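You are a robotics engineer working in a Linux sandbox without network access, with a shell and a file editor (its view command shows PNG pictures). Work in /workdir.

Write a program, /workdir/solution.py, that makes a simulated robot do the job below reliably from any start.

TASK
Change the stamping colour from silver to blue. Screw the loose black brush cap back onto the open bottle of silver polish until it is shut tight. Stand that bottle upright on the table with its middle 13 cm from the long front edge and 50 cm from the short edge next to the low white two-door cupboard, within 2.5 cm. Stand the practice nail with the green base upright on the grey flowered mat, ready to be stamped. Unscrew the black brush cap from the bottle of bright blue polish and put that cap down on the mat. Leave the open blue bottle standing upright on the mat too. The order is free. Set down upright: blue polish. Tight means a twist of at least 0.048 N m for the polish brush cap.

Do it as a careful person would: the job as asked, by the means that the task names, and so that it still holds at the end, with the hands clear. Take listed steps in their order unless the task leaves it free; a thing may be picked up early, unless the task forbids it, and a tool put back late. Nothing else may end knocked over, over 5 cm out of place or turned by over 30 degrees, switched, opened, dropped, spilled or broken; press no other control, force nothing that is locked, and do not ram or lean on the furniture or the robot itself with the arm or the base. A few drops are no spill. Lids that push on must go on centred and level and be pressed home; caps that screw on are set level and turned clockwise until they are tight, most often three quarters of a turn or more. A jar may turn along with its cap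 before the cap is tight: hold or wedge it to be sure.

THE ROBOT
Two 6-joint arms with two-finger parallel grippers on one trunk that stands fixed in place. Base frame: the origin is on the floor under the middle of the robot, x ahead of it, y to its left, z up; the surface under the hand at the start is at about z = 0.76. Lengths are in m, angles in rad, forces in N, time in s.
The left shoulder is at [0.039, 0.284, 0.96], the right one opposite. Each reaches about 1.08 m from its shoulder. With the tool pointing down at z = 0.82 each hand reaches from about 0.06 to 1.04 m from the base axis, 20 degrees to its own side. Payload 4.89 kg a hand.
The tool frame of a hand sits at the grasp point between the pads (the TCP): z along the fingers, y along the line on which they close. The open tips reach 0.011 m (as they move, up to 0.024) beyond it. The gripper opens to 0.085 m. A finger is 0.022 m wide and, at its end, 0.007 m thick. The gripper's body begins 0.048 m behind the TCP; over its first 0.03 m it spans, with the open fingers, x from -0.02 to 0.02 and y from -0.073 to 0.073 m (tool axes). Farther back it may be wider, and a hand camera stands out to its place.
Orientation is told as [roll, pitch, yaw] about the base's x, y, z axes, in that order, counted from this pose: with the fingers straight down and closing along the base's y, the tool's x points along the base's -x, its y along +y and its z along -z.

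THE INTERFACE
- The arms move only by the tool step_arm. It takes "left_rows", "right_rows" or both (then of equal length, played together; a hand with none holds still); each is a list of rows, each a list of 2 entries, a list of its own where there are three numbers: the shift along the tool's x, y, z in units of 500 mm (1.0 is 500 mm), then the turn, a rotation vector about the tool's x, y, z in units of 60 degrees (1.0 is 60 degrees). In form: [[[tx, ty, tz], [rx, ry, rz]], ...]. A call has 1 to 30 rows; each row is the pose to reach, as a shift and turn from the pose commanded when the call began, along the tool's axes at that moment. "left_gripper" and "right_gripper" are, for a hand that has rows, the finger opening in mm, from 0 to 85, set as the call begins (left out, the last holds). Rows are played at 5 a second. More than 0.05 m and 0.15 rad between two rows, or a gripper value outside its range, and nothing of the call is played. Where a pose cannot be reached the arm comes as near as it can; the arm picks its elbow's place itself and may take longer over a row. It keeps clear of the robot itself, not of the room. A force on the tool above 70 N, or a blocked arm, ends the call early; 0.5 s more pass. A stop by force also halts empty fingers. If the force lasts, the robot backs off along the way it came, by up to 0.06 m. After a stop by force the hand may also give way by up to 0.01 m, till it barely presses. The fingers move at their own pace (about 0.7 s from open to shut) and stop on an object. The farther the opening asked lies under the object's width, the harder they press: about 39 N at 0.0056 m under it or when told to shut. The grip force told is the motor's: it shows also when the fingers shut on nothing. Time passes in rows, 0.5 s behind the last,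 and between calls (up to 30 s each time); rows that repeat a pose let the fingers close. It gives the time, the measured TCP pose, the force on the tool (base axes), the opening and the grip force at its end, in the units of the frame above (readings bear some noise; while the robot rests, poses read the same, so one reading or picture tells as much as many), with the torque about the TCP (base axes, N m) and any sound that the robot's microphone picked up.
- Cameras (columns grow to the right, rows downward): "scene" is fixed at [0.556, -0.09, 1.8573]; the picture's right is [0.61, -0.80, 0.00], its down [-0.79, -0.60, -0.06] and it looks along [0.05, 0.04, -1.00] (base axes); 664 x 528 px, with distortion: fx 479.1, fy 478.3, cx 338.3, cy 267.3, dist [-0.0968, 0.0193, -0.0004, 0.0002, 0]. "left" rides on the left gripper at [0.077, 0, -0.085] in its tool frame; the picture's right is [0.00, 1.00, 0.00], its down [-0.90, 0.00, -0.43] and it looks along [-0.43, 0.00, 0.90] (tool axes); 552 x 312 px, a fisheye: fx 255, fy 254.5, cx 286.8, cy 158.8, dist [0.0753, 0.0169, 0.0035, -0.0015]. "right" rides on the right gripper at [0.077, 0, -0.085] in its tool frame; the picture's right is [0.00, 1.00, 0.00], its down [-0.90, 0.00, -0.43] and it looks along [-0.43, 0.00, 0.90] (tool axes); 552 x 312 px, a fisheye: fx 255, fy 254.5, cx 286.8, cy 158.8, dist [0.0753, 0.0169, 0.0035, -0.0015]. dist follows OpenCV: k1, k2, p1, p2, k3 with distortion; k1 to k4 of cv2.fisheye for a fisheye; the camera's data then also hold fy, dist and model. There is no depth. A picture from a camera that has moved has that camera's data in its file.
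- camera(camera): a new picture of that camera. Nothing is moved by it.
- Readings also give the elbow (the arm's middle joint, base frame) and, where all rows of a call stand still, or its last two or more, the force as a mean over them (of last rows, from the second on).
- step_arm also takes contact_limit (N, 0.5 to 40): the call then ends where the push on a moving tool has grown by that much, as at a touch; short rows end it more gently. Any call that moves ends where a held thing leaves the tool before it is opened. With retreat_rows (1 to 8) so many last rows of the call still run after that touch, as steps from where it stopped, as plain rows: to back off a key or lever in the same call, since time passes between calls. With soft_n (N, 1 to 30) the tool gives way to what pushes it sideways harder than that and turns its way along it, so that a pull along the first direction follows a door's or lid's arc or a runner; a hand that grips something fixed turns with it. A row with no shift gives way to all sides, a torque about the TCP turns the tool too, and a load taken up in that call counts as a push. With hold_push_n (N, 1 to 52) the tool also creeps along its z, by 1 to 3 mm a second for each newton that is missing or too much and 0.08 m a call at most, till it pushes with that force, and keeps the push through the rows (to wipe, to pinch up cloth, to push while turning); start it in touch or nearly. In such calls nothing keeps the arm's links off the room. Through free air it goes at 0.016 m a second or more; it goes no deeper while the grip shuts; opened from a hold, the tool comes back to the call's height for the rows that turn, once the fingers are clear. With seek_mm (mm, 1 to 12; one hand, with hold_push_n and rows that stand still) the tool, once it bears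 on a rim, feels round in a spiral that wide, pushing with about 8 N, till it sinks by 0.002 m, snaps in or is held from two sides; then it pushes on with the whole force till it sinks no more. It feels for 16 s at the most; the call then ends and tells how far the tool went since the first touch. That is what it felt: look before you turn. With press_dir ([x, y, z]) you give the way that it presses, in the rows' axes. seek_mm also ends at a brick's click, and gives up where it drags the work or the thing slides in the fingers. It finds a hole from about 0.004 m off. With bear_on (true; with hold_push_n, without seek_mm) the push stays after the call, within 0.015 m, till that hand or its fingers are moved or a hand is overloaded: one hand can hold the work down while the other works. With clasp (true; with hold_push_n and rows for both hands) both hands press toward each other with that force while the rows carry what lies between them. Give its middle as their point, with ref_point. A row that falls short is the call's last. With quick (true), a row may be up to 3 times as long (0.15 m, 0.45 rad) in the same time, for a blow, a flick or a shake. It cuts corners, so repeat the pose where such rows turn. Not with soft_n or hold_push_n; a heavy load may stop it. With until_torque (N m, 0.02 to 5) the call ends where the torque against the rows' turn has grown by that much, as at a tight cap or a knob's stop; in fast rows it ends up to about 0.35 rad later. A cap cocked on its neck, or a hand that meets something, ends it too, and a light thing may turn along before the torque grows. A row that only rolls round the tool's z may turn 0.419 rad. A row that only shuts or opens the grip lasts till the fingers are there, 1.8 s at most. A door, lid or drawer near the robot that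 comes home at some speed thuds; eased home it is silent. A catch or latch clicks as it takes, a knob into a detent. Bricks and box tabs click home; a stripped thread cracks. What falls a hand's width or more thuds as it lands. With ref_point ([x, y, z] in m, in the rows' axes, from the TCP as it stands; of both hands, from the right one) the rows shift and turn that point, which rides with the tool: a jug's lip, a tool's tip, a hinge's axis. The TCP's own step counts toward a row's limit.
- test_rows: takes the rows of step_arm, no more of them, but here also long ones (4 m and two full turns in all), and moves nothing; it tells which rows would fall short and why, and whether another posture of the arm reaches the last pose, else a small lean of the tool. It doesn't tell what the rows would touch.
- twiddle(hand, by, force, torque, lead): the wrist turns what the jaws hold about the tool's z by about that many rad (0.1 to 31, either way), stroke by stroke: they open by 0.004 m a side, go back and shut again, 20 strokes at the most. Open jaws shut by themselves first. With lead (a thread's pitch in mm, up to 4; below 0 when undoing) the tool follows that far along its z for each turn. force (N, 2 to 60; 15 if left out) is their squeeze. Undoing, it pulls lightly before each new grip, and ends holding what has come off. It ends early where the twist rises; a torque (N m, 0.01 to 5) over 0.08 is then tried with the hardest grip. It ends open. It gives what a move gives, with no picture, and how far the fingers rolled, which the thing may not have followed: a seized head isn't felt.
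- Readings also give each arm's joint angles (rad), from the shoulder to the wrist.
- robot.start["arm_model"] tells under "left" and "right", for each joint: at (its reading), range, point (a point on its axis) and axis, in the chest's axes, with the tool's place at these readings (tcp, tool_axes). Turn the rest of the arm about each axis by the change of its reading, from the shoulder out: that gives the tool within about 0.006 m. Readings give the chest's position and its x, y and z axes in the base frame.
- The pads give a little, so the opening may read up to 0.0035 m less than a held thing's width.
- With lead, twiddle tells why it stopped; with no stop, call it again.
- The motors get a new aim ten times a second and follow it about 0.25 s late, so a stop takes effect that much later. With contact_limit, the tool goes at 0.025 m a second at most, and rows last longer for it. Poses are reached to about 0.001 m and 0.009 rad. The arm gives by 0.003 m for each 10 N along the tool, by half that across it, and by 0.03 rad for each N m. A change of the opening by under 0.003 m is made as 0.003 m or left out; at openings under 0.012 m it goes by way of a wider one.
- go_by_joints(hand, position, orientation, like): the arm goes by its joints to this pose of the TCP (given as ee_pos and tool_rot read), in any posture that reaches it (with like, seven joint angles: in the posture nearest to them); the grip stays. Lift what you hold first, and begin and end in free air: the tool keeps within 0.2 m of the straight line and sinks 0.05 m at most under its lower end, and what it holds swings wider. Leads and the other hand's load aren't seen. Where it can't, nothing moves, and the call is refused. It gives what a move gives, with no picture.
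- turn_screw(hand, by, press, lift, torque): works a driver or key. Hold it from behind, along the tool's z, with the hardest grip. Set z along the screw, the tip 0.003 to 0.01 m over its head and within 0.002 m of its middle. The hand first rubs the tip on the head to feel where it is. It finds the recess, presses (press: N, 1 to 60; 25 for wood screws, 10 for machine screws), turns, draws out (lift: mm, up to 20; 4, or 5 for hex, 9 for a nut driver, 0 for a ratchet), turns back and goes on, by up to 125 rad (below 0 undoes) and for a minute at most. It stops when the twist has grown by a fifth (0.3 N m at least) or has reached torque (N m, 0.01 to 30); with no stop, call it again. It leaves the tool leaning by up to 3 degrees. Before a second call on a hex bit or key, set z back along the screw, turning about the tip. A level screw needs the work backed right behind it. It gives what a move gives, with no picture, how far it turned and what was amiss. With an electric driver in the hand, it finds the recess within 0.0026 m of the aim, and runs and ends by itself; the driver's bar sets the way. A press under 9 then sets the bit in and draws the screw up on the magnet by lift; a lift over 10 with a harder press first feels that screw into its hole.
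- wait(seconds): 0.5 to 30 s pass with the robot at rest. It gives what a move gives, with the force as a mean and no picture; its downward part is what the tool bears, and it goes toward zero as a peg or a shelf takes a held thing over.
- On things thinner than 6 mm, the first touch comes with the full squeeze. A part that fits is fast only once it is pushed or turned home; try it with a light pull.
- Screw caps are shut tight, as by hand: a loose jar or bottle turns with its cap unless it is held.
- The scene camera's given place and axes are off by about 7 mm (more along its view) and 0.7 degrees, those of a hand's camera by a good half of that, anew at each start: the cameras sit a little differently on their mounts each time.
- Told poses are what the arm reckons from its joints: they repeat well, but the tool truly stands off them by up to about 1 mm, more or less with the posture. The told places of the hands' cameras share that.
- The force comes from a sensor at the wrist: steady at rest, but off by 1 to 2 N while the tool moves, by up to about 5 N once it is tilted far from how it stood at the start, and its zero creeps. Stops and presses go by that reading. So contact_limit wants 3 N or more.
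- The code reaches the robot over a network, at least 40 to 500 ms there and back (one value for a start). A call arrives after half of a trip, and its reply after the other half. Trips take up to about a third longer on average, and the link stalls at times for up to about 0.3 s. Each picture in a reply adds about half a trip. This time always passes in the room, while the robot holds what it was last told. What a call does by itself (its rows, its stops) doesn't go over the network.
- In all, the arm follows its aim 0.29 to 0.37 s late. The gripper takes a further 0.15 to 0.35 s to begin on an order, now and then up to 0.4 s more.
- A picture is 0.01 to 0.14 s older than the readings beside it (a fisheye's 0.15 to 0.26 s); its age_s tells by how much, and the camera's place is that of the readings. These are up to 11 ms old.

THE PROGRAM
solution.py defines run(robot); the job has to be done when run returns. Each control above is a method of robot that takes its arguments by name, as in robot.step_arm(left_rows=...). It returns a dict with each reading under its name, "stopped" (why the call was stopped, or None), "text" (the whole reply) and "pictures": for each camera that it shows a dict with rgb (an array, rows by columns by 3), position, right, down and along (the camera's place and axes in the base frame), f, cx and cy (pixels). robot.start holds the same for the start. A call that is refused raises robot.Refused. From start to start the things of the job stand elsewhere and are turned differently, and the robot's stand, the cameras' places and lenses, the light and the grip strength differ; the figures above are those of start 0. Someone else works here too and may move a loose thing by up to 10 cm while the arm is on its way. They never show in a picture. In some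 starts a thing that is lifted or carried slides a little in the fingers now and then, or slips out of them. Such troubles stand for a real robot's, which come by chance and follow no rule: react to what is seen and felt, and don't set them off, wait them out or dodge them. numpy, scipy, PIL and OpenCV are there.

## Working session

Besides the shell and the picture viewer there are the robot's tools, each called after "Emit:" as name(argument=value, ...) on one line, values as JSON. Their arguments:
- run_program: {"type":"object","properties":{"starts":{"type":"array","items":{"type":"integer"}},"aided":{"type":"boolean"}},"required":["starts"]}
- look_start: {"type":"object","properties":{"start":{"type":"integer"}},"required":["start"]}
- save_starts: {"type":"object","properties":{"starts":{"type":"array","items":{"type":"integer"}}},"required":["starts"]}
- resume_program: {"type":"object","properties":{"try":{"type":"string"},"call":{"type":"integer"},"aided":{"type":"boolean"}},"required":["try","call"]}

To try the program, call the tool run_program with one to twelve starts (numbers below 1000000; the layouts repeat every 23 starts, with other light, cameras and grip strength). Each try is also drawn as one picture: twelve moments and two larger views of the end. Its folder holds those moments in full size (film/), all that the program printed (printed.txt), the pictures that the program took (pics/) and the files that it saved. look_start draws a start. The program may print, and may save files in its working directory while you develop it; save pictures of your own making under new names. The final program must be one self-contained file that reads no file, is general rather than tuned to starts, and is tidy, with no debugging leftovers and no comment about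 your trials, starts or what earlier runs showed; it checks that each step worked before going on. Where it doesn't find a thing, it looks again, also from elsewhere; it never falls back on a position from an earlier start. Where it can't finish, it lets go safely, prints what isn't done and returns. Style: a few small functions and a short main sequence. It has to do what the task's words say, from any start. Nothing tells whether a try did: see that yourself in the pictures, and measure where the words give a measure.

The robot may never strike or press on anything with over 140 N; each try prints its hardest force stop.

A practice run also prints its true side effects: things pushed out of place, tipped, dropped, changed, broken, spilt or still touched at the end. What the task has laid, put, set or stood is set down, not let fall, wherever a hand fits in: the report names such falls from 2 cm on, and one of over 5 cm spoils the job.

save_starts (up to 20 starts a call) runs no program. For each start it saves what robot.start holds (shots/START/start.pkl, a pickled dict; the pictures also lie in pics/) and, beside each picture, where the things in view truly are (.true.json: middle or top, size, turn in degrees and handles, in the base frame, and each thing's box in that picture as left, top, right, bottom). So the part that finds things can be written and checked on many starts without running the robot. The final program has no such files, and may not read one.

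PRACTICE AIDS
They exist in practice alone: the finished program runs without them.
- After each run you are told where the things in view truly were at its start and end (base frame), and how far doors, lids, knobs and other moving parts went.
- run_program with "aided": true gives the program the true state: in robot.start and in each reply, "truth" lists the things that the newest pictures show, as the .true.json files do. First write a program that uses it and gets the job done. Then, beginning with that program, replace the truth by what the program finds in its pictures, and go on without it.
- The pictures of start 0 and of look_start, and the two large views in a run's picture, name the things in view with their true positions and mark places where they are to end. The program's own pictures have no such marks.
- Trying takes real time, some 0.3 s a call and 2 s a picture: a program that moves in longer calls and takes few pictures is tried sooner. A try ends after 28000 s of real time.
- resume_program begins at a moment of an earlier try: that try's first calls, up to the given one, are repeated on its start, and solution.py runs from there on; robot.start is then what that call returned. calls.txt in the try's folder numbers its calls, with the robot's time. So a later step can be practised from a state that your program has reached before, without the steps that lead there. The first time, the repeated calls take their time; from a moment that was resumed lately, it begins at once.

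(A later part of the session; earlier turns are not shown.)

```bash
cd /workdir; wc -l dev/main.py dev/debug.py; sed -n 1,330p dev/main.py
```

```text
 1027 dev/main.py
   69 dev/debug.py
 1096 total
"""Changes the stamping colour from silver to blue.

The hand cameras survey the table and are calibrated on the mat's pattern. Things are found
by matching their outlines. One hand holds a bottle from the side while the other works on
its cap. Every step checks its result and is taken up again when it has not worked.
"""
import warnings
from collections import namedtuple
from contextlib import suppress
from dataclasses import dataclass

import cv2
import numpy as np
from numpy.linalg import norm
from scipy.optimize import least_squares
from scipy.spatial.transform import Rotation

UP = np.array([0.0, 0.0, 1.0])
TABLE = 0.76
MAT = TABLE + 0.001
CLEAR = TABLE + 0.12            # from this height on a hand passes over the things of the job
FROM_FRONT, FROM_SIDE = 0.13, 0.50
FINGER_ROW = 190                # the fingers reach into a hand's picture below this row

MOUTH = 0.047                   # heights over a bottle's foot: its mouth, and the cap's middle
CAP_SEATED, CAP_SHUT = 0.0555, 0.0515
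BRUSH_TIP = 0.043               # from the cap's middle
CAP_LYING = TABLE + 0.0095
CAP_IN_HAND = np.array([-0.002, 0.0, 0.0215])
CAP_SLANT = 60                  # degrees between the fingers and a cap gripped from the side
TIGHT = 0.09                    # N m

SEEN, LIKELY, HINTED = 0.42, 0.3, 0.15      # outline scores
STILL = [[0, 0, 0], [0, 0, 0]]  # a row without motion

Grip = namedtuple('Grip', 'wide shut least most')       # openings asked and widths felt, in mm
BOTTLE_GRIP = Grip(52, 20, 23.5, 31)
NAIL_GRIP = Grip(40, 7, 8.5, 25)
CAP_GRIP = Grip(30, 10.5, 13, 18)


class Setback(Exception):
    """A step has not worked and has to be taken up again."""


# ---------------------------------------------------------------------------- geometry

def rot(vector):
    return Rotation.from_rotvec(vector).as_matrix()


def unit(vector):
    return vector / (norm(vector, axis=-1, keepdims=True) + 1e-12)


def heading(degrees):
    angle = np.radians(degrees)
    return np.stack([np.cos(angle), np.sin(angle), 0 * angle], -1)


def azimuth(vector):
    return np.degrees(np.arctan2(vector[1], vector[0]))


def at_height(point, z):
    return np.array([point[0], point[1], z])


def apart(a, b):
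    return norm(a[..., :2] - b[..., :2], axis=-1)


def tool(yaw, tilt=0, roll=0):
    """Tool axes. A tilt below zero swings the fingers from straight down toward the yaw."""
    yaw, tilt, roll = np.radians([yaw, tilt, roll])
    return rot(yaw * UP) @ np.diag([-1, 1, -1]) @ rot([0, tilt, 0]) @ rot(-roll * UP)


def yaw_of(axes):
    return azimuth(np.cross(axes[:, 1], UP))


def plane(low, high, z, step):
    x, y = np.meshgrid(*(np.arange(low[i], high[i], step) for i in (0, 1)), indexing='ij')
    return np.dstack([x, y, np.full_like(x, z)])


# ---------------------------------------------------------------------------- pictures

def disc(size):
    return cv2.getStructuringElement(cv2.MORPH_ELLIPSE, (size, size))


def blur(image, sigma):
    """Gaussian blur that leaves out unseen (NaN) pixels."""
    seen = np.isfinite(image)
    total = cv2.GaussianBlur(np.where(seen, image, 0), (0, 0), sigma)
    return np.where(seen, total / cv2.GaussianBlur(np.float32(seen), (0, 0), sigma), np.nan)


class View:
    """A hand's picture, as cues that do not depend on exposure and colour cast."""

    def __init__(self, arm, picture, rows):
        self.arm, self.lens = arm, picture
        self.axes = np.array([picture[key] for key in ('right', 'down', 'along')]).T
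        log = np.log(cv2.GaussianBlur(np.float32(picture['rgb']), (0, 0), 0.7) + 12)
        light = log.mean(2)
        tint = log - light[..., None]
        table = np.ptp(tint, axis=2) < 0.2
        table &= light >= np.percentile(light[table], 70)
        red, green, blue = np.moveaxis(tint - np.median(tint[table], axis=0), 2, 0)
        dark = np.median(light[table]) - light
        cues = {'dark': dark, 'black': cv2.morphologyEx(dark, cv2.MORPH_CLOSE, disc(7)),
                'blue': blue - np.maximum(red, green), 'green': green - np.maximum(red, blue),
                'cool': blue - red}
        self.cues = {name: cue[:rows] for name, cue in cues.items()}

    def place(self, mount=None):
        """The camera's position and axes, corrected for how it sits on its mount."""
        mount = self.arm.mount if mount is None else mount
        return self.lens['position'] + self.axes @ mount[:3], self.axes @ rot(mount[3:])

    def pixels(self, points):
        position, axes = self.place()
        x, y, z = np.moveaxis(np.float32(points - position) @ np.float32(axes), -1, 0)
        radius = np.hypot(x, y) + 1e-9
        angle = np.arctan2(radius, z)
        scale = angle / radius * np.polyval(np.float32([*self.lens['dist'][::-1], 1]), angle ** 2)
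        return (np.float32(self.lens['cx'] + self.lens['f'] * x * scale),
                np.float32(self.lens['cy'] + self.lens['fy'] * y * scale))

    def sample(self, cue, points):
        """The cue at a 2-D array of points in the room; NaN where they are out of sight."""
        return cv2.remap(self.cues[cue], *self.pixels(points), cv2.INTER_LINEAR, borderValue=np.nan)


def mosaic(views, cue, grid):
    return np.nanmedian([view.sample(cue, grid) for view in views], axis=0)


def shared_points(views, grid):
    """Points of the mat's pattern seen in two views, as rays in each camera's own axes."""
    def pattern(view):
        dark = view.sample('dark', grid)
        detail = blur(dark, 1.2) - blur(dark, 6)
        detail = np.nan_to_num(detail / np.sqrt(blur(detail ** 2, 10) + 0.001))
        seen = cv2.erode(np.uint8(np.isfinite(dark)), np.ones((31, 31)), borderValue=0)
        return view, np.uint8(np.clip(128 + 50 * detail, 0, 255)), seen

    def rays(view, pixels):
        position, axes = view.place()
        points = grid[0, 0] + (grid[1, 1] - grid[0, 0]) * np.c_[pixels[:, 0, ::-1], np.zeros(len(pixels))]
        return view, (points - position) @ axes

    patterns = [pattern(view) for view in views]
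    for index, (view, image, seen) in enumerate(patterns):
        for other, other_image, other_seen in patterns[:index]:
            here = cv2.goodFeaturesToTrack(image, 60, 0.1, 14, mask=seen & other_seen, blockSize=9)
            if here is None:
                continue
            there, found, error = cv2.calcOpticalFlowPyrLK(image, other_image, here, None,
                                                           winSize=(25, 25), maxLevel=2)
            good = (found[:, 0] > 0) & (error[:, 0] < 16)
            if good.sum() >= 8:
                yield rays(view, here[good]), rays(other, there[good])


def calibrate(views, arms, mat):
    """Sets the cameras' mounts so that all views agree on where the mat's pattern lies."""
    pairs = list(shared_points(views, plane(mat.min(0), mat.max(0), MAT, 0.001)))
    if len(pairs) < 6:
        raise Setback("too little of the mat's pattern is seen")
    usual = np.tile([0.003] * 3 + [0.006] * 3, 2)

    def on_mat(view, rays, mounts):
        position, axes = view.place(mounts.reshape(2, 6)[arms.index(view.arm)])
        rays = rays @ axes.T
        return position[:2] + rays[:, :2] * (MAT - position[2]) / rays[:, 2:]

    def misfit(mounts):
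        gaps = [(on_mat(*a, mounts) - on_mat(*b, mounts)).ravel() / 0.0005 for a, b in pairs]
        return np.concatenate(gaps + [mounts / usual])

    mounts = np.zeros(12)
    for loss in ('soft_l1', 'cauchy'):
        mounts = least_squares(misfit, mounts, x_scale=usual, loss=loss).x
    arms[0].mount, arms[1].mount = mounts.reshape(2, 6)


# ---------------------------------------------------------------------------- the table

def find_mat(views):
    """The four corners of the mat, whose grey is cooler and darker than the table's."""
    grid = plane((0.4, -0.7), (1.25, 0.7), MAT, 0.003)
    matness = blur(mosaic(views, 'cool', grid) + 0.05 * mosaic(views, 'dark', grid), 1.5)
    boxes = []
    for level in np.arange(0.01, 0.1, 0.01):
        mask = np.uint8(matness > level)
        cv2.drawContours(mask, cv2.findContours(mask, cv2.RETR_EXTERNAL, cv2.CHAIN_APPROX_SIMPLE)[0], -1, 1, -1)
        mask = cv2.morphologyEx(mask, cv2.MORPH_OPEN, disc(21))
        for patch in cv2.findContours(mask, cv2.RETR_EXTERNAL, cv2.CHAIN_APPROX_SIMPLE)[0]:
            box, area = cv2.boxPoints(cv2.minAreaRect(patch)), cv2.contourArea(patch)
            if 0.08 < area * 0.003 ** 2 < 0.16 and area > 0.9 * cv2.contourArea(box):
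                boxes.append(box)
    if not boxes:
        raise Setback('the mat is not seen')
    return grid[0, 0, :2] + 0.003 * boxes[len(boxes) // 2][:, ::-1]


def find_corner(views, mat):
    """The table's front corner by the cupboard, and the directions inward and along the front.

    The edges are where the grey top gives way to the wooden floor.
    """
    def floor(points):
        return np.nanmin([view.sample('cool', points) for view in views], axis=0) < -0.22

    grid = plane((0.25, mat[:, 1].min()), (mat[:, 0].min(), mat[:, 1].max() + 0.1), TABLE, 0.002)
    wood = cv2.morphologyEx(np.uint8(floor(grid)), cv2.MORPH_OPEN, np.ones((7, 35)))
    front = grid[len(grid) - 1 - wood[::-1].argmax(0), np.arange(grid.shape[1])]
    steps = front[100:] - front[:-100]
    slope = np.median(steps[:, 0] / steps[:, 1])
    inward, along = unit(np.array([[1, -slope, 0], [slope, 1, 0]]))
    depth = np.median(front @ inward)
    strip = plane((depth + 0.01, front[-1] @ along), (depth + 0.04, 1.1), TABLE, 0.002) @ [inward, along, UP]
    beyond = cv2.erode(np.uint8(floor(strip).mean(0) > 0.6), np.ones(9), anchor=(0, 0)).ravel()
    if np.median(abs(front @ inward - depth)) > 0.004 or not beyond.any():
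        raise Setback("the table's edges are not seen")
    return strip[0, beyond.argmax()] - 0.01 * inward, inward, along


def find_clutter(views, grid, mat):
    """Marks what stands on the table, hiding the ground from most views, and what lies flat on the mat."""
    details = []
    for view in views:
        dark = view.sample('dark', grid)
        seen = cv2.erode(np.uint8(np.isfinite(dark)), disc(9))
        details.append(np.where(seen, blur(dark, 1.5) - blur(dark, 6), np.nan))
    ground = np.nanmedian(details, axis=0)
    hidden = [blur(abs(detail - ground), 3) / (blur(abs(ground), 4) + 0.03) for detail in details]

    def behind(view, image, height):
        eye = view.place()[0]
        points = grid + (grid - eye) * height / (eye[2] - TABLE - height)
        cells = np.float32((points - grid[0, 0]) / (grid[1, 0, 0] - grid[0, 0, 0]))
        return cv2.remap(image, cells[..., 1], cells[..., 0], cv2.INTER_LINEAR, borderValue=np.nan)

    standing = np.any([np.nanmedian([behind(*pair, height) for pair in zip(views, hidden)], axis=0) > 0.45
                       for height in (0.025, 0.04)], axis=0)
    black = mosaic(views, 'black', grid)
    on_mat = depth_inside(mat, grid) > 0.012
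    flat = np.uint8(on_mat & (black < 0.6 * np.nanmedian(black[on_mat])))
    return (cv2.morphologyEx(np.uint8(standing), cv2.MORPH_OPEN, disc(4))
            | cv2.morphologyEx(flat, cv2.MORPH_OPEN, disc(13)))


def depth_inside(corners, points):
    """How far the points lie inside a rectangle."""
    middles = (corners + np.roll(corners, 1, axis=0)) / 2
    inward = unit(corners.mean(0) - middles)
    return ((points[..., None, :2] - middles) * inward).sum(-1).min(-1)


# ---------------------------------------------------------------------------- outlines
# A pose is a point and a direction: six numbers. A shape is a list of the parts of a round
# thing. A part has marks at which a cue falls off toward the outside within a margin, or
# exceeds a level, by its contrast or more. A mark is (height, radius, outward along, outward
# across, angle from the camera's side). A part with a veto must not be there.

Part = namedtuple('Part', 'cue contrast marks margin level veto either_way', defaults=(0, None, False, False))


def ring(height, radius, angles=range(0, 360, 30), end=0):
    return [(height, radius, 0.8 * end, 1 - 0.2 * abs(end), np.radians(a)) for a in angles]


def sides(heights, radius):
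    return [mark for height in heights for mark in ring(height, radius, (-90, 90))]


GLASS = Part('dark', 0.02, ring(0.028, 0.0143, range(90, 271, 15)) + ring(MOUTH, 0.006, range(90, 271, 45)),
             margin=0.0005, either_way=True)
SILVER = Part('cool', 0.02, ring(0.029, 0.0135, range(0, 360, 24)), margin=0.0012)
BLUE = Part('blue', 0.18, ring(0.028, 0.0125, range(-130, 131, 20)), margin=0.001)
COLOURED = Part('cool', 0.05, ring(0.028, 0.012, range(-90, 91, 30)), level=0.13, veto=True)
OPENING = Part('dark', 0.05, ring(MOUTH, 0.0035))
BLACK_NECK = Part('dark', 0.2, ring(MOUTH, 0.006), level=1.0, veto=True)
CAP_ON_TOP = Part('black', 0.3, sides((0.05, 0.056, 0.062), 0.008) + ring(0.067, 0.0078, range(120, 241, 30), 1))
CAP_OUTLINE = Part('black', 0.2, sides(np.linspace(-0.013, 0.013, 5), 0.008)
                   + ring(-0.016, 0.0075, range(0, 360, 45), -1) + ring(0.016, 0.0075, range(0, 360, 45), 1))
CAP_ENDS = [Part('black', 0.2, [(0.019 * end, 0.004, end, 0, angle) for angle in (-1.6, 1.6)], 0.006) for end in (-1, 1)]
CAP_SIDES = [Part('dark', 0.05, [(height, 0.008, 0, 1, angle) for height in np.linspace(-0.013, 0.013, 7)], either_way=True)
             for angle in (-1.57, 1.57)]
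CAP_COLOUR = Part('black', 0.08, sides((-0.012, -0.004, 0.004, 0.012), 0.004), level=0.75)
RIM = Part('black', 0.3, ring(0.016, 0.0078, range(-60, 61, 20), 1) + sides((0.014, 0.015), 0.008))
BRUSH = Part('dark', 0.1, sides(np.linspace(0.022, 0.032, 6), 0.002)
             + [(height, 0.0015, 0, 2, angle) for height in (0.035, 0.038, 0.041) for angle in (-1.6, 1.6)])

SILVER_OPEN = [GLASS, OPENING, COLOURED, BLACK_NECK]
SILVER_SHUT = [SILVER, CAP_ON_TOP, COLOURED]
BLUE_OPEN, BLUE_SHUT = [BLUE, OPENING], [BLUE, CAP_ON_TOP]
NAIL = [Part('green', 0.1, ring(0.0025, 0.011, range(-126, 127, 18)))]
CAP = [CAP_OUTLINE, *CAP_ENDS, *CAP_SIDES, CAP_COLOUR, CAP_COLOUR._replace(cue='cool', level=0.3, veto=True)]


def match_in(view, shape, poses, slack):
    """How well one view shows each part at each pose, and the share of it that is in sight."""
    origin, axis = np.float32(poses[:, None, :3]), np.float32(unit(poses[:, None, 3:]))
    sight = np.float32(view.place()[0] - origin)
    side = unit(np.cross(axis, sight))
    front = np.cross(side, axis)
    gap = np.maximum(slack, 1.5 * norm(sight, axis=2, keepdims=True) / view.lens['f'])
    scores, seen = [], []
    for part in shape:
        height, radius, along, across, angle = np.float32(part.marks).T[..., None]
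        radial = np.cos(angle) * front + np.sin(angle) * side
        point = origin + height * axis + radius * radial
        outward = (gap + part.margin) * (along * axis + across * radial)
        step = view.sample(part.cue, point - outward) - (part.level or view.sample(part.cue, point + outward))
        lengthwise = 0
        if part.either_way:
            tangent = np.cross(outward, unit(sight))
            step, lengthwise = abs(step), abs(view.sample(part.cue, point - tangent) - view.sample(part.cue, point + tangent))
        votes = np.nan_to_num((step - lengthwise) / (abs(step) + lengthwise + part.contrast))
        scores.append((np.maximum(votes, 0) if part.veto else np.minimum(votes, 2.5 * votes)).mean(1))
        seen.append(np.isfinite(step).mean(1))
    return np.array([scores, seen])
```

```bash
cd /workdir; sed -n 330,700p dev/main.py
```

```text
def match(views, shape, poses, slack):
    """How well the views show the shape at each pose; its weakest part counts the most."""
    totals = np.zeros((2, len(shape), len(poses)))
    inside = poses[:, None, :3] + 0.016 * poses[:, None, 3:]
    for view in views:
        for batch in np.array_split(np.arange(len(poses)), len(poses) // 20000 + 1):
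            batch = batch[np.isfinite(view.sample('dark', inside[batch]))[:, 0]]
            if len(batch):
                totals[..., batch] += match_in(view, shape, poses[batch], slack)
    scores = totals[0] / np.maximum(totals[1], min(len(views), 2))
    vetoes = np.array([part.veto for part in shape])
    return (scores[~vetoes].mean(0) + scores[~vetoes].min(0)) / 2 - 1.5 * scores[vetoes].sum(0)


def refine(views, shape, pose, shifts, swings=()):
    """The score and the best pose within the given shifts of its point and swings of its axis."""
    freedom = np.array([[*shift, 0, 0, 0] for shift in shifts] + [[0, 0, 0, *swing] for swing in swings])
    draws = np.random.default_rng(0).uniform(-1, 1, (80 * len(freedom) ** 2, len(freedom))) @ freedom
    for scale in (1, 0.5, 0.25, 0.12):
        poses = pose + scale * draws
        scores = match(views, shape, poses, 0.002 * scale)
        pose = poses[np.argsort(scores)[-5:]].mean(0)
    return scores.max(), np.r_[pose[:3], unit(pose[3:])]


@dataclass(eq=False)
class Thing:
    name: str
    shapes: list                # what it may look like at present
    grip: Grip
    lying: bool = False
    pose: np.ndarray = None
    leads: tuple = ()           # other places where the survey saw something like it

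    @property
    def place(self):
        return self.pose[:3]

    def settle(self, views, pose):
        swings = [0.4 * np.cross(UP, pose[3:])] if self.lying else []
        fits = [refine(views, shape, pose, 0.004 * np.eye(3)[:2], swings) for shape in self.shapes]
        return max(fits, key=lambda pair: pair[0])

    def search(self, views, low, high):
        """The likeliest (score, pose) pairs within a stretch of the table, best first."""
        places = plane(low, high, CAP_LYING if self.lying else TABLE, 0.003).reshape(-1, 3)
        axes = heading(np.arange(0, 180, 30)) if self.lying else [UP]
        poses = np.vstack([np.c_[places, np.tile(axis, (len(places), 1))] for axis in axes])
        scores, found = np.max([match(views, shape, poses, 0.002) for shape in self.shapes], axis=0), []
        for _ in range(5):
            pose = poses[scores.argmax()]
            scores[apart(poses, pose) < 0.02] = -1
            found.append(self.settle(views, pose))
        return sorted(found, key=lambda pair: -pair[0])


def brush_score(views, middle, axis):
    """How much an even, thin or blue stem stands out beyond that end of a lying cap."""
    stem = middle + np.linspace(0.02, 0.036, 17)[:, None] * axis
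    scores = []
    for view in views:
        across = 0.0035 * unit(np.cross(axis, view.place()[0] - middle))
        left, centre, right = view.sample('dark', np.array([stem - across, stem, stem + across]))
        ridge = np.minimum(abs(centre - left), abs(centre - right))
        blue = np.maximum(view.sample('blue', stem[None]) - 0.15, 0)
        scores.append(np.nanmean(np.minimum(ridge, 0.2) + blue) - 0.5 * np.nanstd(centre))
    return np.nanmean(scores)


def cap_on_neck(views, bottle):
    """The pose of a cap that sits on the bottle, level or cocked; None if there is none."""
    axes = unit(np.array([UP] + [UP + lean * side for lean in (0.2, 0.4) for side in heading(np.arange(0, 360, 30))]))
    pivot = bottle + (MOUTH - 0.003) * UP
    poses = np.vstack([np.c_[pivot + rise * axes, -axes] for rise in (0.008, 0.012, 0.016, 0.02)])
    pose = poses[match(views, [CAP_OUTLINE], poses, 0.002).argmax()]
    score, pose = refine(views, [CAP_OUTLINE], pose, 0.002 * np.eye(3), 0.1 * np.eye(3)[:2])
    return pose if score > LIKELY else None


def sits_level(cap):
    return -cap[5] > 0.985 and cap[2] < TABLE + CAP_SEATED + 0.004


def find_brush(view, guess, ahead):
    """The pose of the held cap, which can only slide and swing in the plane between the fingers."""
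    shifts, swings = np.arange(-0.008, 0.009, 0.002), np.arange(-0.4, 0.41, 0.04)
    poses = guess + np.array([np.r_[shift * ahead + rise * UP, swing * ahead]
                              for shift in shifts for rise in shifts for swing in swings])
    pose = poses[match([view], [RIM, BRUSH], poses, 0.001).argmax()]
    score, pose = refine([view], [RIM, BRUSH], pose, [0.002 * ahead, 0.002 * UP], [0.08 * ahead])
    if score < LIKELY:
        raise Setback('the brush is not seen under the cap')
    return pose


# ---------------------------------------------------------------------------- the arms

class Arm:
    def __init__(self, robot, name, readings):
        self.robot, self.name, self.readings = robot, name, readings
        self.side = 1 if name == 'left' else -1
        self.base = np.array(robot.start['arm_model'][name]['point'][0])
        self.mount = np.zeros(6)
        self.held = None
        self.taken_at = None    # the pose in which the held thing was gripped

    def read(self, key):
        return np.array(self.readings[f'{self.name}_{key}'])

    @property
    def position(self):
        return self.read('ee_pos')

    @property
    def axes(self):
        return Rotation.from_euler('xyz', self.read('tool_rot')).as_matrix() @ tool(0)

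    def rows(self, position, axes, step=0.04):
        shift = self.axes.T @ (position - self.position)
        turn = Rotation.from_matrix(self.axes.T @ axes).as_rotvec()
        count = min(30, 1 + int(max(norm(shift) / step, norm(turn) / 0.14)))
        return [[list(shift * part / 0.5), list(turn * part / (np.pi / 3))]
                for part in np.arange(1, count + 1) / count]

    def reaches(self, position, axes):
        reply = self.robot.test_rows(**{f'{self.name}_rows': self.rows(position, axes)})
        return 'every row is in reach' in reply['text']

    def play(self, rows, opening=None, **options):
        """Plays the rows and tells whether they were stopped."""
        if opening is not None:
            options[f'{self.name}_gripper'] = opening
        try:
            self.readings.update(self.robot.step_arm(**{f'{self.name}_rows': rows}, **options))
        except self.robot.Refused as refusal:
            raise Setback(f'a move was refused: {refusal}') from refusal
        if self.held:
            self.held.pose[:2] = (self.position + 0.015 * self.axes[:, 2])[:2]
            if not self.feels(self.held.grip):
                name, self.held = self.held.name, None
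                raise Setback(f'the {name} has slipped from the fingers')
        return bool(self.readings['stopped'])

    def go(self, position, axes=None, opening=None, step=0.04):
        axes = self.axes if axes is None else axes
        for _ in range(2):
            stopped = self.play(self.rows(position, axes, step), opening)
            if not stopped and norm(self.position - position) < 0.004:
                return
            if stopped:
                break
        raise Setback(f'the {self.name} hand did not get through')

    def feel(self, position, axes=None, limit=3, step=0.002):
        """Goes slowly, and tells whether a touch has stopped it."""
        return self.play(self.rows(position, self.axes if axes is None else axes, step), contact_limit=limit)

    def rise(self, height=CLEAR):
        if self.position[2] < height - 0.005:
            self.go(at_height(self.position, height))

    def travel(self, position, axes, opening=None, height=CLEAR):
        """Goes up, across and down, turning the way that keeps the wrist off its stop."""
        self.rise(height)
        above = at_height(position, max(position[2], height))
        if abs(yaw_of(axes) - yaw_of(self.axes)) > 150:
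            self.go((self.position + above) / 2, tool(0))
        self.go(above, axes, opening)
        if position[2] < height and self.feel(position, axes, limit=8, step=0.005):
            raise Setback(f'the {self.name} hand met something on its way down')

    def park(self):
        spot = np.array([0.48, 0.42 * self.side, 1.0])
        if norm(self.position - spot) > 0.01:
            self.travel(spot, tool(0))

    def feels(self, grip):
        return self.read('grasp_force') > 5 and grip.least < 1000 * self.read('width') < grip.most

    def open(self, opening):
        self.held = None
        self.play([STILL], opening)

    def shut(self, grip):
        self.open(grip.shut)
        if not self.feels(grip):
            self.open(grip.wide)
            raise Setback('the fingers did not get hold of it')

    def lean_for(self, point):
        """The outward tilt that brings a far point into reach."""
        return -np.clip(170 * (apart(point, self.base) - 0.85), 0, 30)

    def look(self, rows=FINGER_ROW):
        return View(self, self.robot.camera(camera=self.name)['pictures'][self.name], rows)

    def look_at(self, point, roll=0, distance=0.14):
        tilt = self.lean_for(point) if distance < 0.18 else -25     # stays under the lamp
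        axes = tool(azimuth(point - self.base), tilt, roll)
        self.travel(at_height(point, TABLE) - distance * axes[:, 2], axes)
        return self.look()


# ---------------------------------------------------------------------------- the job

class Job:
    def __init__(self, robot):
        readings = dict(robot.start)
        self.arms = self.left, self.right = Arm(robot, 'left', readings), Arm(robot, 'right', readings)
        self.holder = None      # the arm that holds a bottle fast on the table
        self.silver = Thing('silver bottle', [SILVER_OPEN], BOTTLE_GRIP)
        self.blue = Thing('blue bottle', [BLUE_SHUT], BOTTLE_GRIP)
        self.nail = Thing('green nail', [NAIL], NAIL_GRIP)
        self.cap = Thing('loose cap', [CAP], CAP_GRIP, lying=True)
        self.things = [self.silver, self.blue, self.nail, self.cap]
        self.views = []

    def other(self, arm):
        return self.right if arm is self.left else self.left

    def use(self, arm):
        self.other(arm).park()
        return arm

    def nearest_arm(self, *points):
        return self.use(min(self.arms, key=lambda arm: max(apart(point, arm.base) for point in points)))

    # ------------------------------------------------------------------------ looking

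    def survey(self):
        """Finds the mat, the table's corner, the clutter and the things of the job."""
        shift = 0.003 * len(self.views)
        for arm in self.arms:
            stations = [(0.5, 0.14, 0), (0.6, 0.2, 0), (0.68, 0.1, -5), (0.74, 0.22, -15), (0.8, 0.1, -22)]
            for x, y, tilt in [(0.5, 0.6, 0)] * (arm is self.left) + stations:
                self.use(arm).travel(np.array([x, (y + shift) * arm.side, 1.0]), tool(0, tilt))
                self.views.append(arm.look())
        self.mat = find_mat(self.views)
        middle = at_height(self.mat.mean(0), TABLE)
        for arm in self.arms[::-1]:
            point = middle + [-0.05, 0.06 * arm.side, 0]
            self.views += [self.use(arm).look_at(point, roll, distance)
                           for roll, distance in ((-80, 0.15), (0, 0.12), (80, 0.15))]
        calibrate(self.views, self.arms, self.mat)
        self.mat = find_mat(self.views)
        self.corner, self.inward, self.along = find_corner(self.views, self.mat)
        self.area = np.array([self.corner[0] + 0.02, middle[1] - 0.42]), middle[:2] + [0.16, 0.45]
        for thing in self.things:
            found = thing.search(self.views, *self.area_of(thing))
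            thing.pose, thing.leads = found[0][1], [pose[:3] for score, pose in found[1:3] if score > HINTED]
        self.map_room()

    def map_room(self):
        """Maps the distance to the clutter, leaving out the things of the job and their shadows."""
        self.grid = plane(*self.area, TABLE, 0.002)
        clutter = find_clutter(self.views, self.grid, self.mat)
        gaps = [apart(self.grid, thing.place) for thing in (self.silver, self.blue, self.nail)]
        clutter[np.min(gaps, axis=0) < 0.045] = 0
        patches = cv2.connectedComponents(clutter)[1]
        shadow = (np.min(gaps[:2], axis=0) < 0.13) & (self.grid[..., 0] < self.mat[:, 0].min())
        clutter[~np.isin(patches, patches[~shadow])] = 0
        self.free = 0.002 * cv2.distanceTransform(1 - clutter, cv2.DIST_L2, 5)

    def area_of(self, thing):
        """Where to look for a thing; the shut silver bottle is told from the spare ones by standing nearer."""
        low, high = self.area
        if SILVER_SHUT in thing.shapes:
            return low - 0.02, np.array([self.mat[:, 0].min() + 0.02, high[1]])
        return (np.array([low[0], self.mat[:, 1].min()]), high) if thing.lying else (low - 0.02, high)

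    def guesses(self, thing):
        """Where to look closely: the last known place, then what ever wider looks suggest."""
        last, leads, thing.leads = thing.place.copy(), thing.leads, ()
        low, high = self.area_of(thing)
        yield last
        arm = self.nearest_arm(last)
        views = [arm.look_at(last, roll, 0.22) for roll in (-80, 0, 80)]
        found = thing.search(views, last - 0.14, np.minimum(last[:2] + 0.14, high + 0.03))
        yield from (pose[:3] for score, pose in found[:2] if score > HINTED)
        yield from leads
        views = []
        for arm in self.arms[::-1]:
            for x in np.linspace(low[0] + 0.08, min(high[0] - 0.08, 0.95), 3):
                point = np.array([x, self.mat[:, 1].mean() + 0.15 * arm.side, TABLE])
                views += [self.use(arm).look_at(point, roll, 0.22) for roll in (-40, 40)]
        yield from (pose[:3] for _, pose in thing.search(views, low, high)[:3])

    def locate(self, thing):
        """Finds the thing afresh, and gives the close views in which it was seen."""
        for guess in self.guesses(thing):
            arm = self.nearest_arm(guess)
            views = [arm.look_at(guess, roll) for roll in (-70, 0, 70)]
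            score, pose = thing.search(views, guess - 0.03, guess + 0.03)[0]
            if score > SEEN:
                if thing.lying:
                    pose[3:] = self.brush_end(views, pose[:3], pose[3:])
                thing.pose, thing.leads = pose, ()
                return views
        raise Setback(f'the {thing.name} is not found')

    def brush_end(self, views, middle, axis):
        """Where the lying cap's brush points; the mat's pattern needs clear signs to make that the near end."""
        doubt = 0.05 * (depth_inside(self.mat, middle) > -0.01)
        return max(axis, -axis, key=lambda end: brush_score(views, middle, end) + doubt * end[0])

    def confirm(self, arm, thing):
        """Checks with one more picture that the thing is where it is thought to be."""
        if thing.settle([arm.look()], thing.pose)[0] < HINTED:
            raise Setback(f'the {thing.name} is not where it was expected')

    # ------------------------------------------------------------------------ planning

    def room(self, points, but):
        """The distance from the points to the nearest thing other than the given one."""
        cells = np.int32((points[..., :2] - self.grid[0, 0, :2]) / 0.002)
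        cells = np.clip(cells, 0, np.array(self.free.shape) - 1)
        distances = [self.free[cells[..., 0], cells[..., 1]]]
        for thing in self.things:
            if thing is not but and thing.pose is not None:
                middle = thing.place + 0.012 * thing.pose[3:]
                distances.append(apart(points, middle) - (0.03 if thing.lying else 0.016))
        return np.min(distances, axis=0)

    def roomiest(self, spots, near, thing, needs):
        """The spot closest to `near` among those with room, given as (offset, radius) pairs."""
        lack = sum(np.maximum(radius - self.room(spots + offset, thing), 0) for offset, radius in needs)
        return spots[np.argmin(lack + 0.04 * apart(spots, near))]

    def mat_spot(self, arm, thing, leftward, reach, needs=((0, 0.05),)):
        """A free place on the mat, if possible on its front part and that far left of its middle."""
        spots = plane(self.mat.min(0), self.mat.max(0), MAT, 0.005).reshape(-1, 3)
        spots = spots[(depth_inside(self.mat, spots) > 0.045) & (apart(spots, arm.base) < reach)]
        return self.roomiest(spots, self.mat.mean(0) + [-0.07, leftward], thing, needs)

    def work_spot(self, bottle, holder):
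        """A place near the front edge where both hands can get at a bottle."""
        nearest = max(self.corner[0] + 0.08, 0.52)
        spots = plane((nearest, -0.1), (max(nearest + 0.02, 0.62), 0.1), TABLE, 0.005).reshape(-1, 3)
        needs = [(length * heading(70 * holder.side), 0.075) for length in (0, 0.07, 0.14, 0.21)]
        needs.append((0.06 * heading(-28 * holder.side), 0.06))
        return self.roomiest(spots, np.array([max(nearest + 0.01, 0.56), -0.02 * holder.side]), bottle, needs)

    def finger_axes(self, arm, thing, place, tilt):
        """Tool axes that keep the open fingers away from the thing's neighbours."""
        ahead = azimuth(place - arm.base)

        def merit(turn):
            fingers = place + np.outer([-0.045, -0.025, 0.025, 0.045], heading(ahead + turn + 90))
            return min(self.room(fingers, thing).min(), 0.035) - 0.00005 * abs(turn)

        widest = 30 if tilt else 90
        return tool(ahead + max(range(-widest, widest + 1, 15), key=merit), tilt)

    # ------------------------------------------------------------------------ carrying

    def take(self, arm, thing, position, axes):
        arm.travel(position + 0.07 * UP, axes, thing.grip.wide)
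        self.confirm(arm, thing)
        if arm.feel(position, axes, limit=4, step=0.003):
            if arm.position[2] > position[2] + 0.003:
                raise Setback('the fingers met something on their way down')
            arm.go(arm.position + 0.001 * UP, axes)
        arm.shut(thing.grip)
        arm.held, arm.taken_at = thing, (arm.position, axes)

    def set_down(self, arm, position, axes):
        if arm.feel(position + 0.02 * UP, axes, limit=5, step=0.005):
            raise Setback('something is in the way where it is to be set down')
        arm.feel(position - 0.004 * UP, axes, step=0.0015)
        arm.open(arm.held.grip.wide)
```

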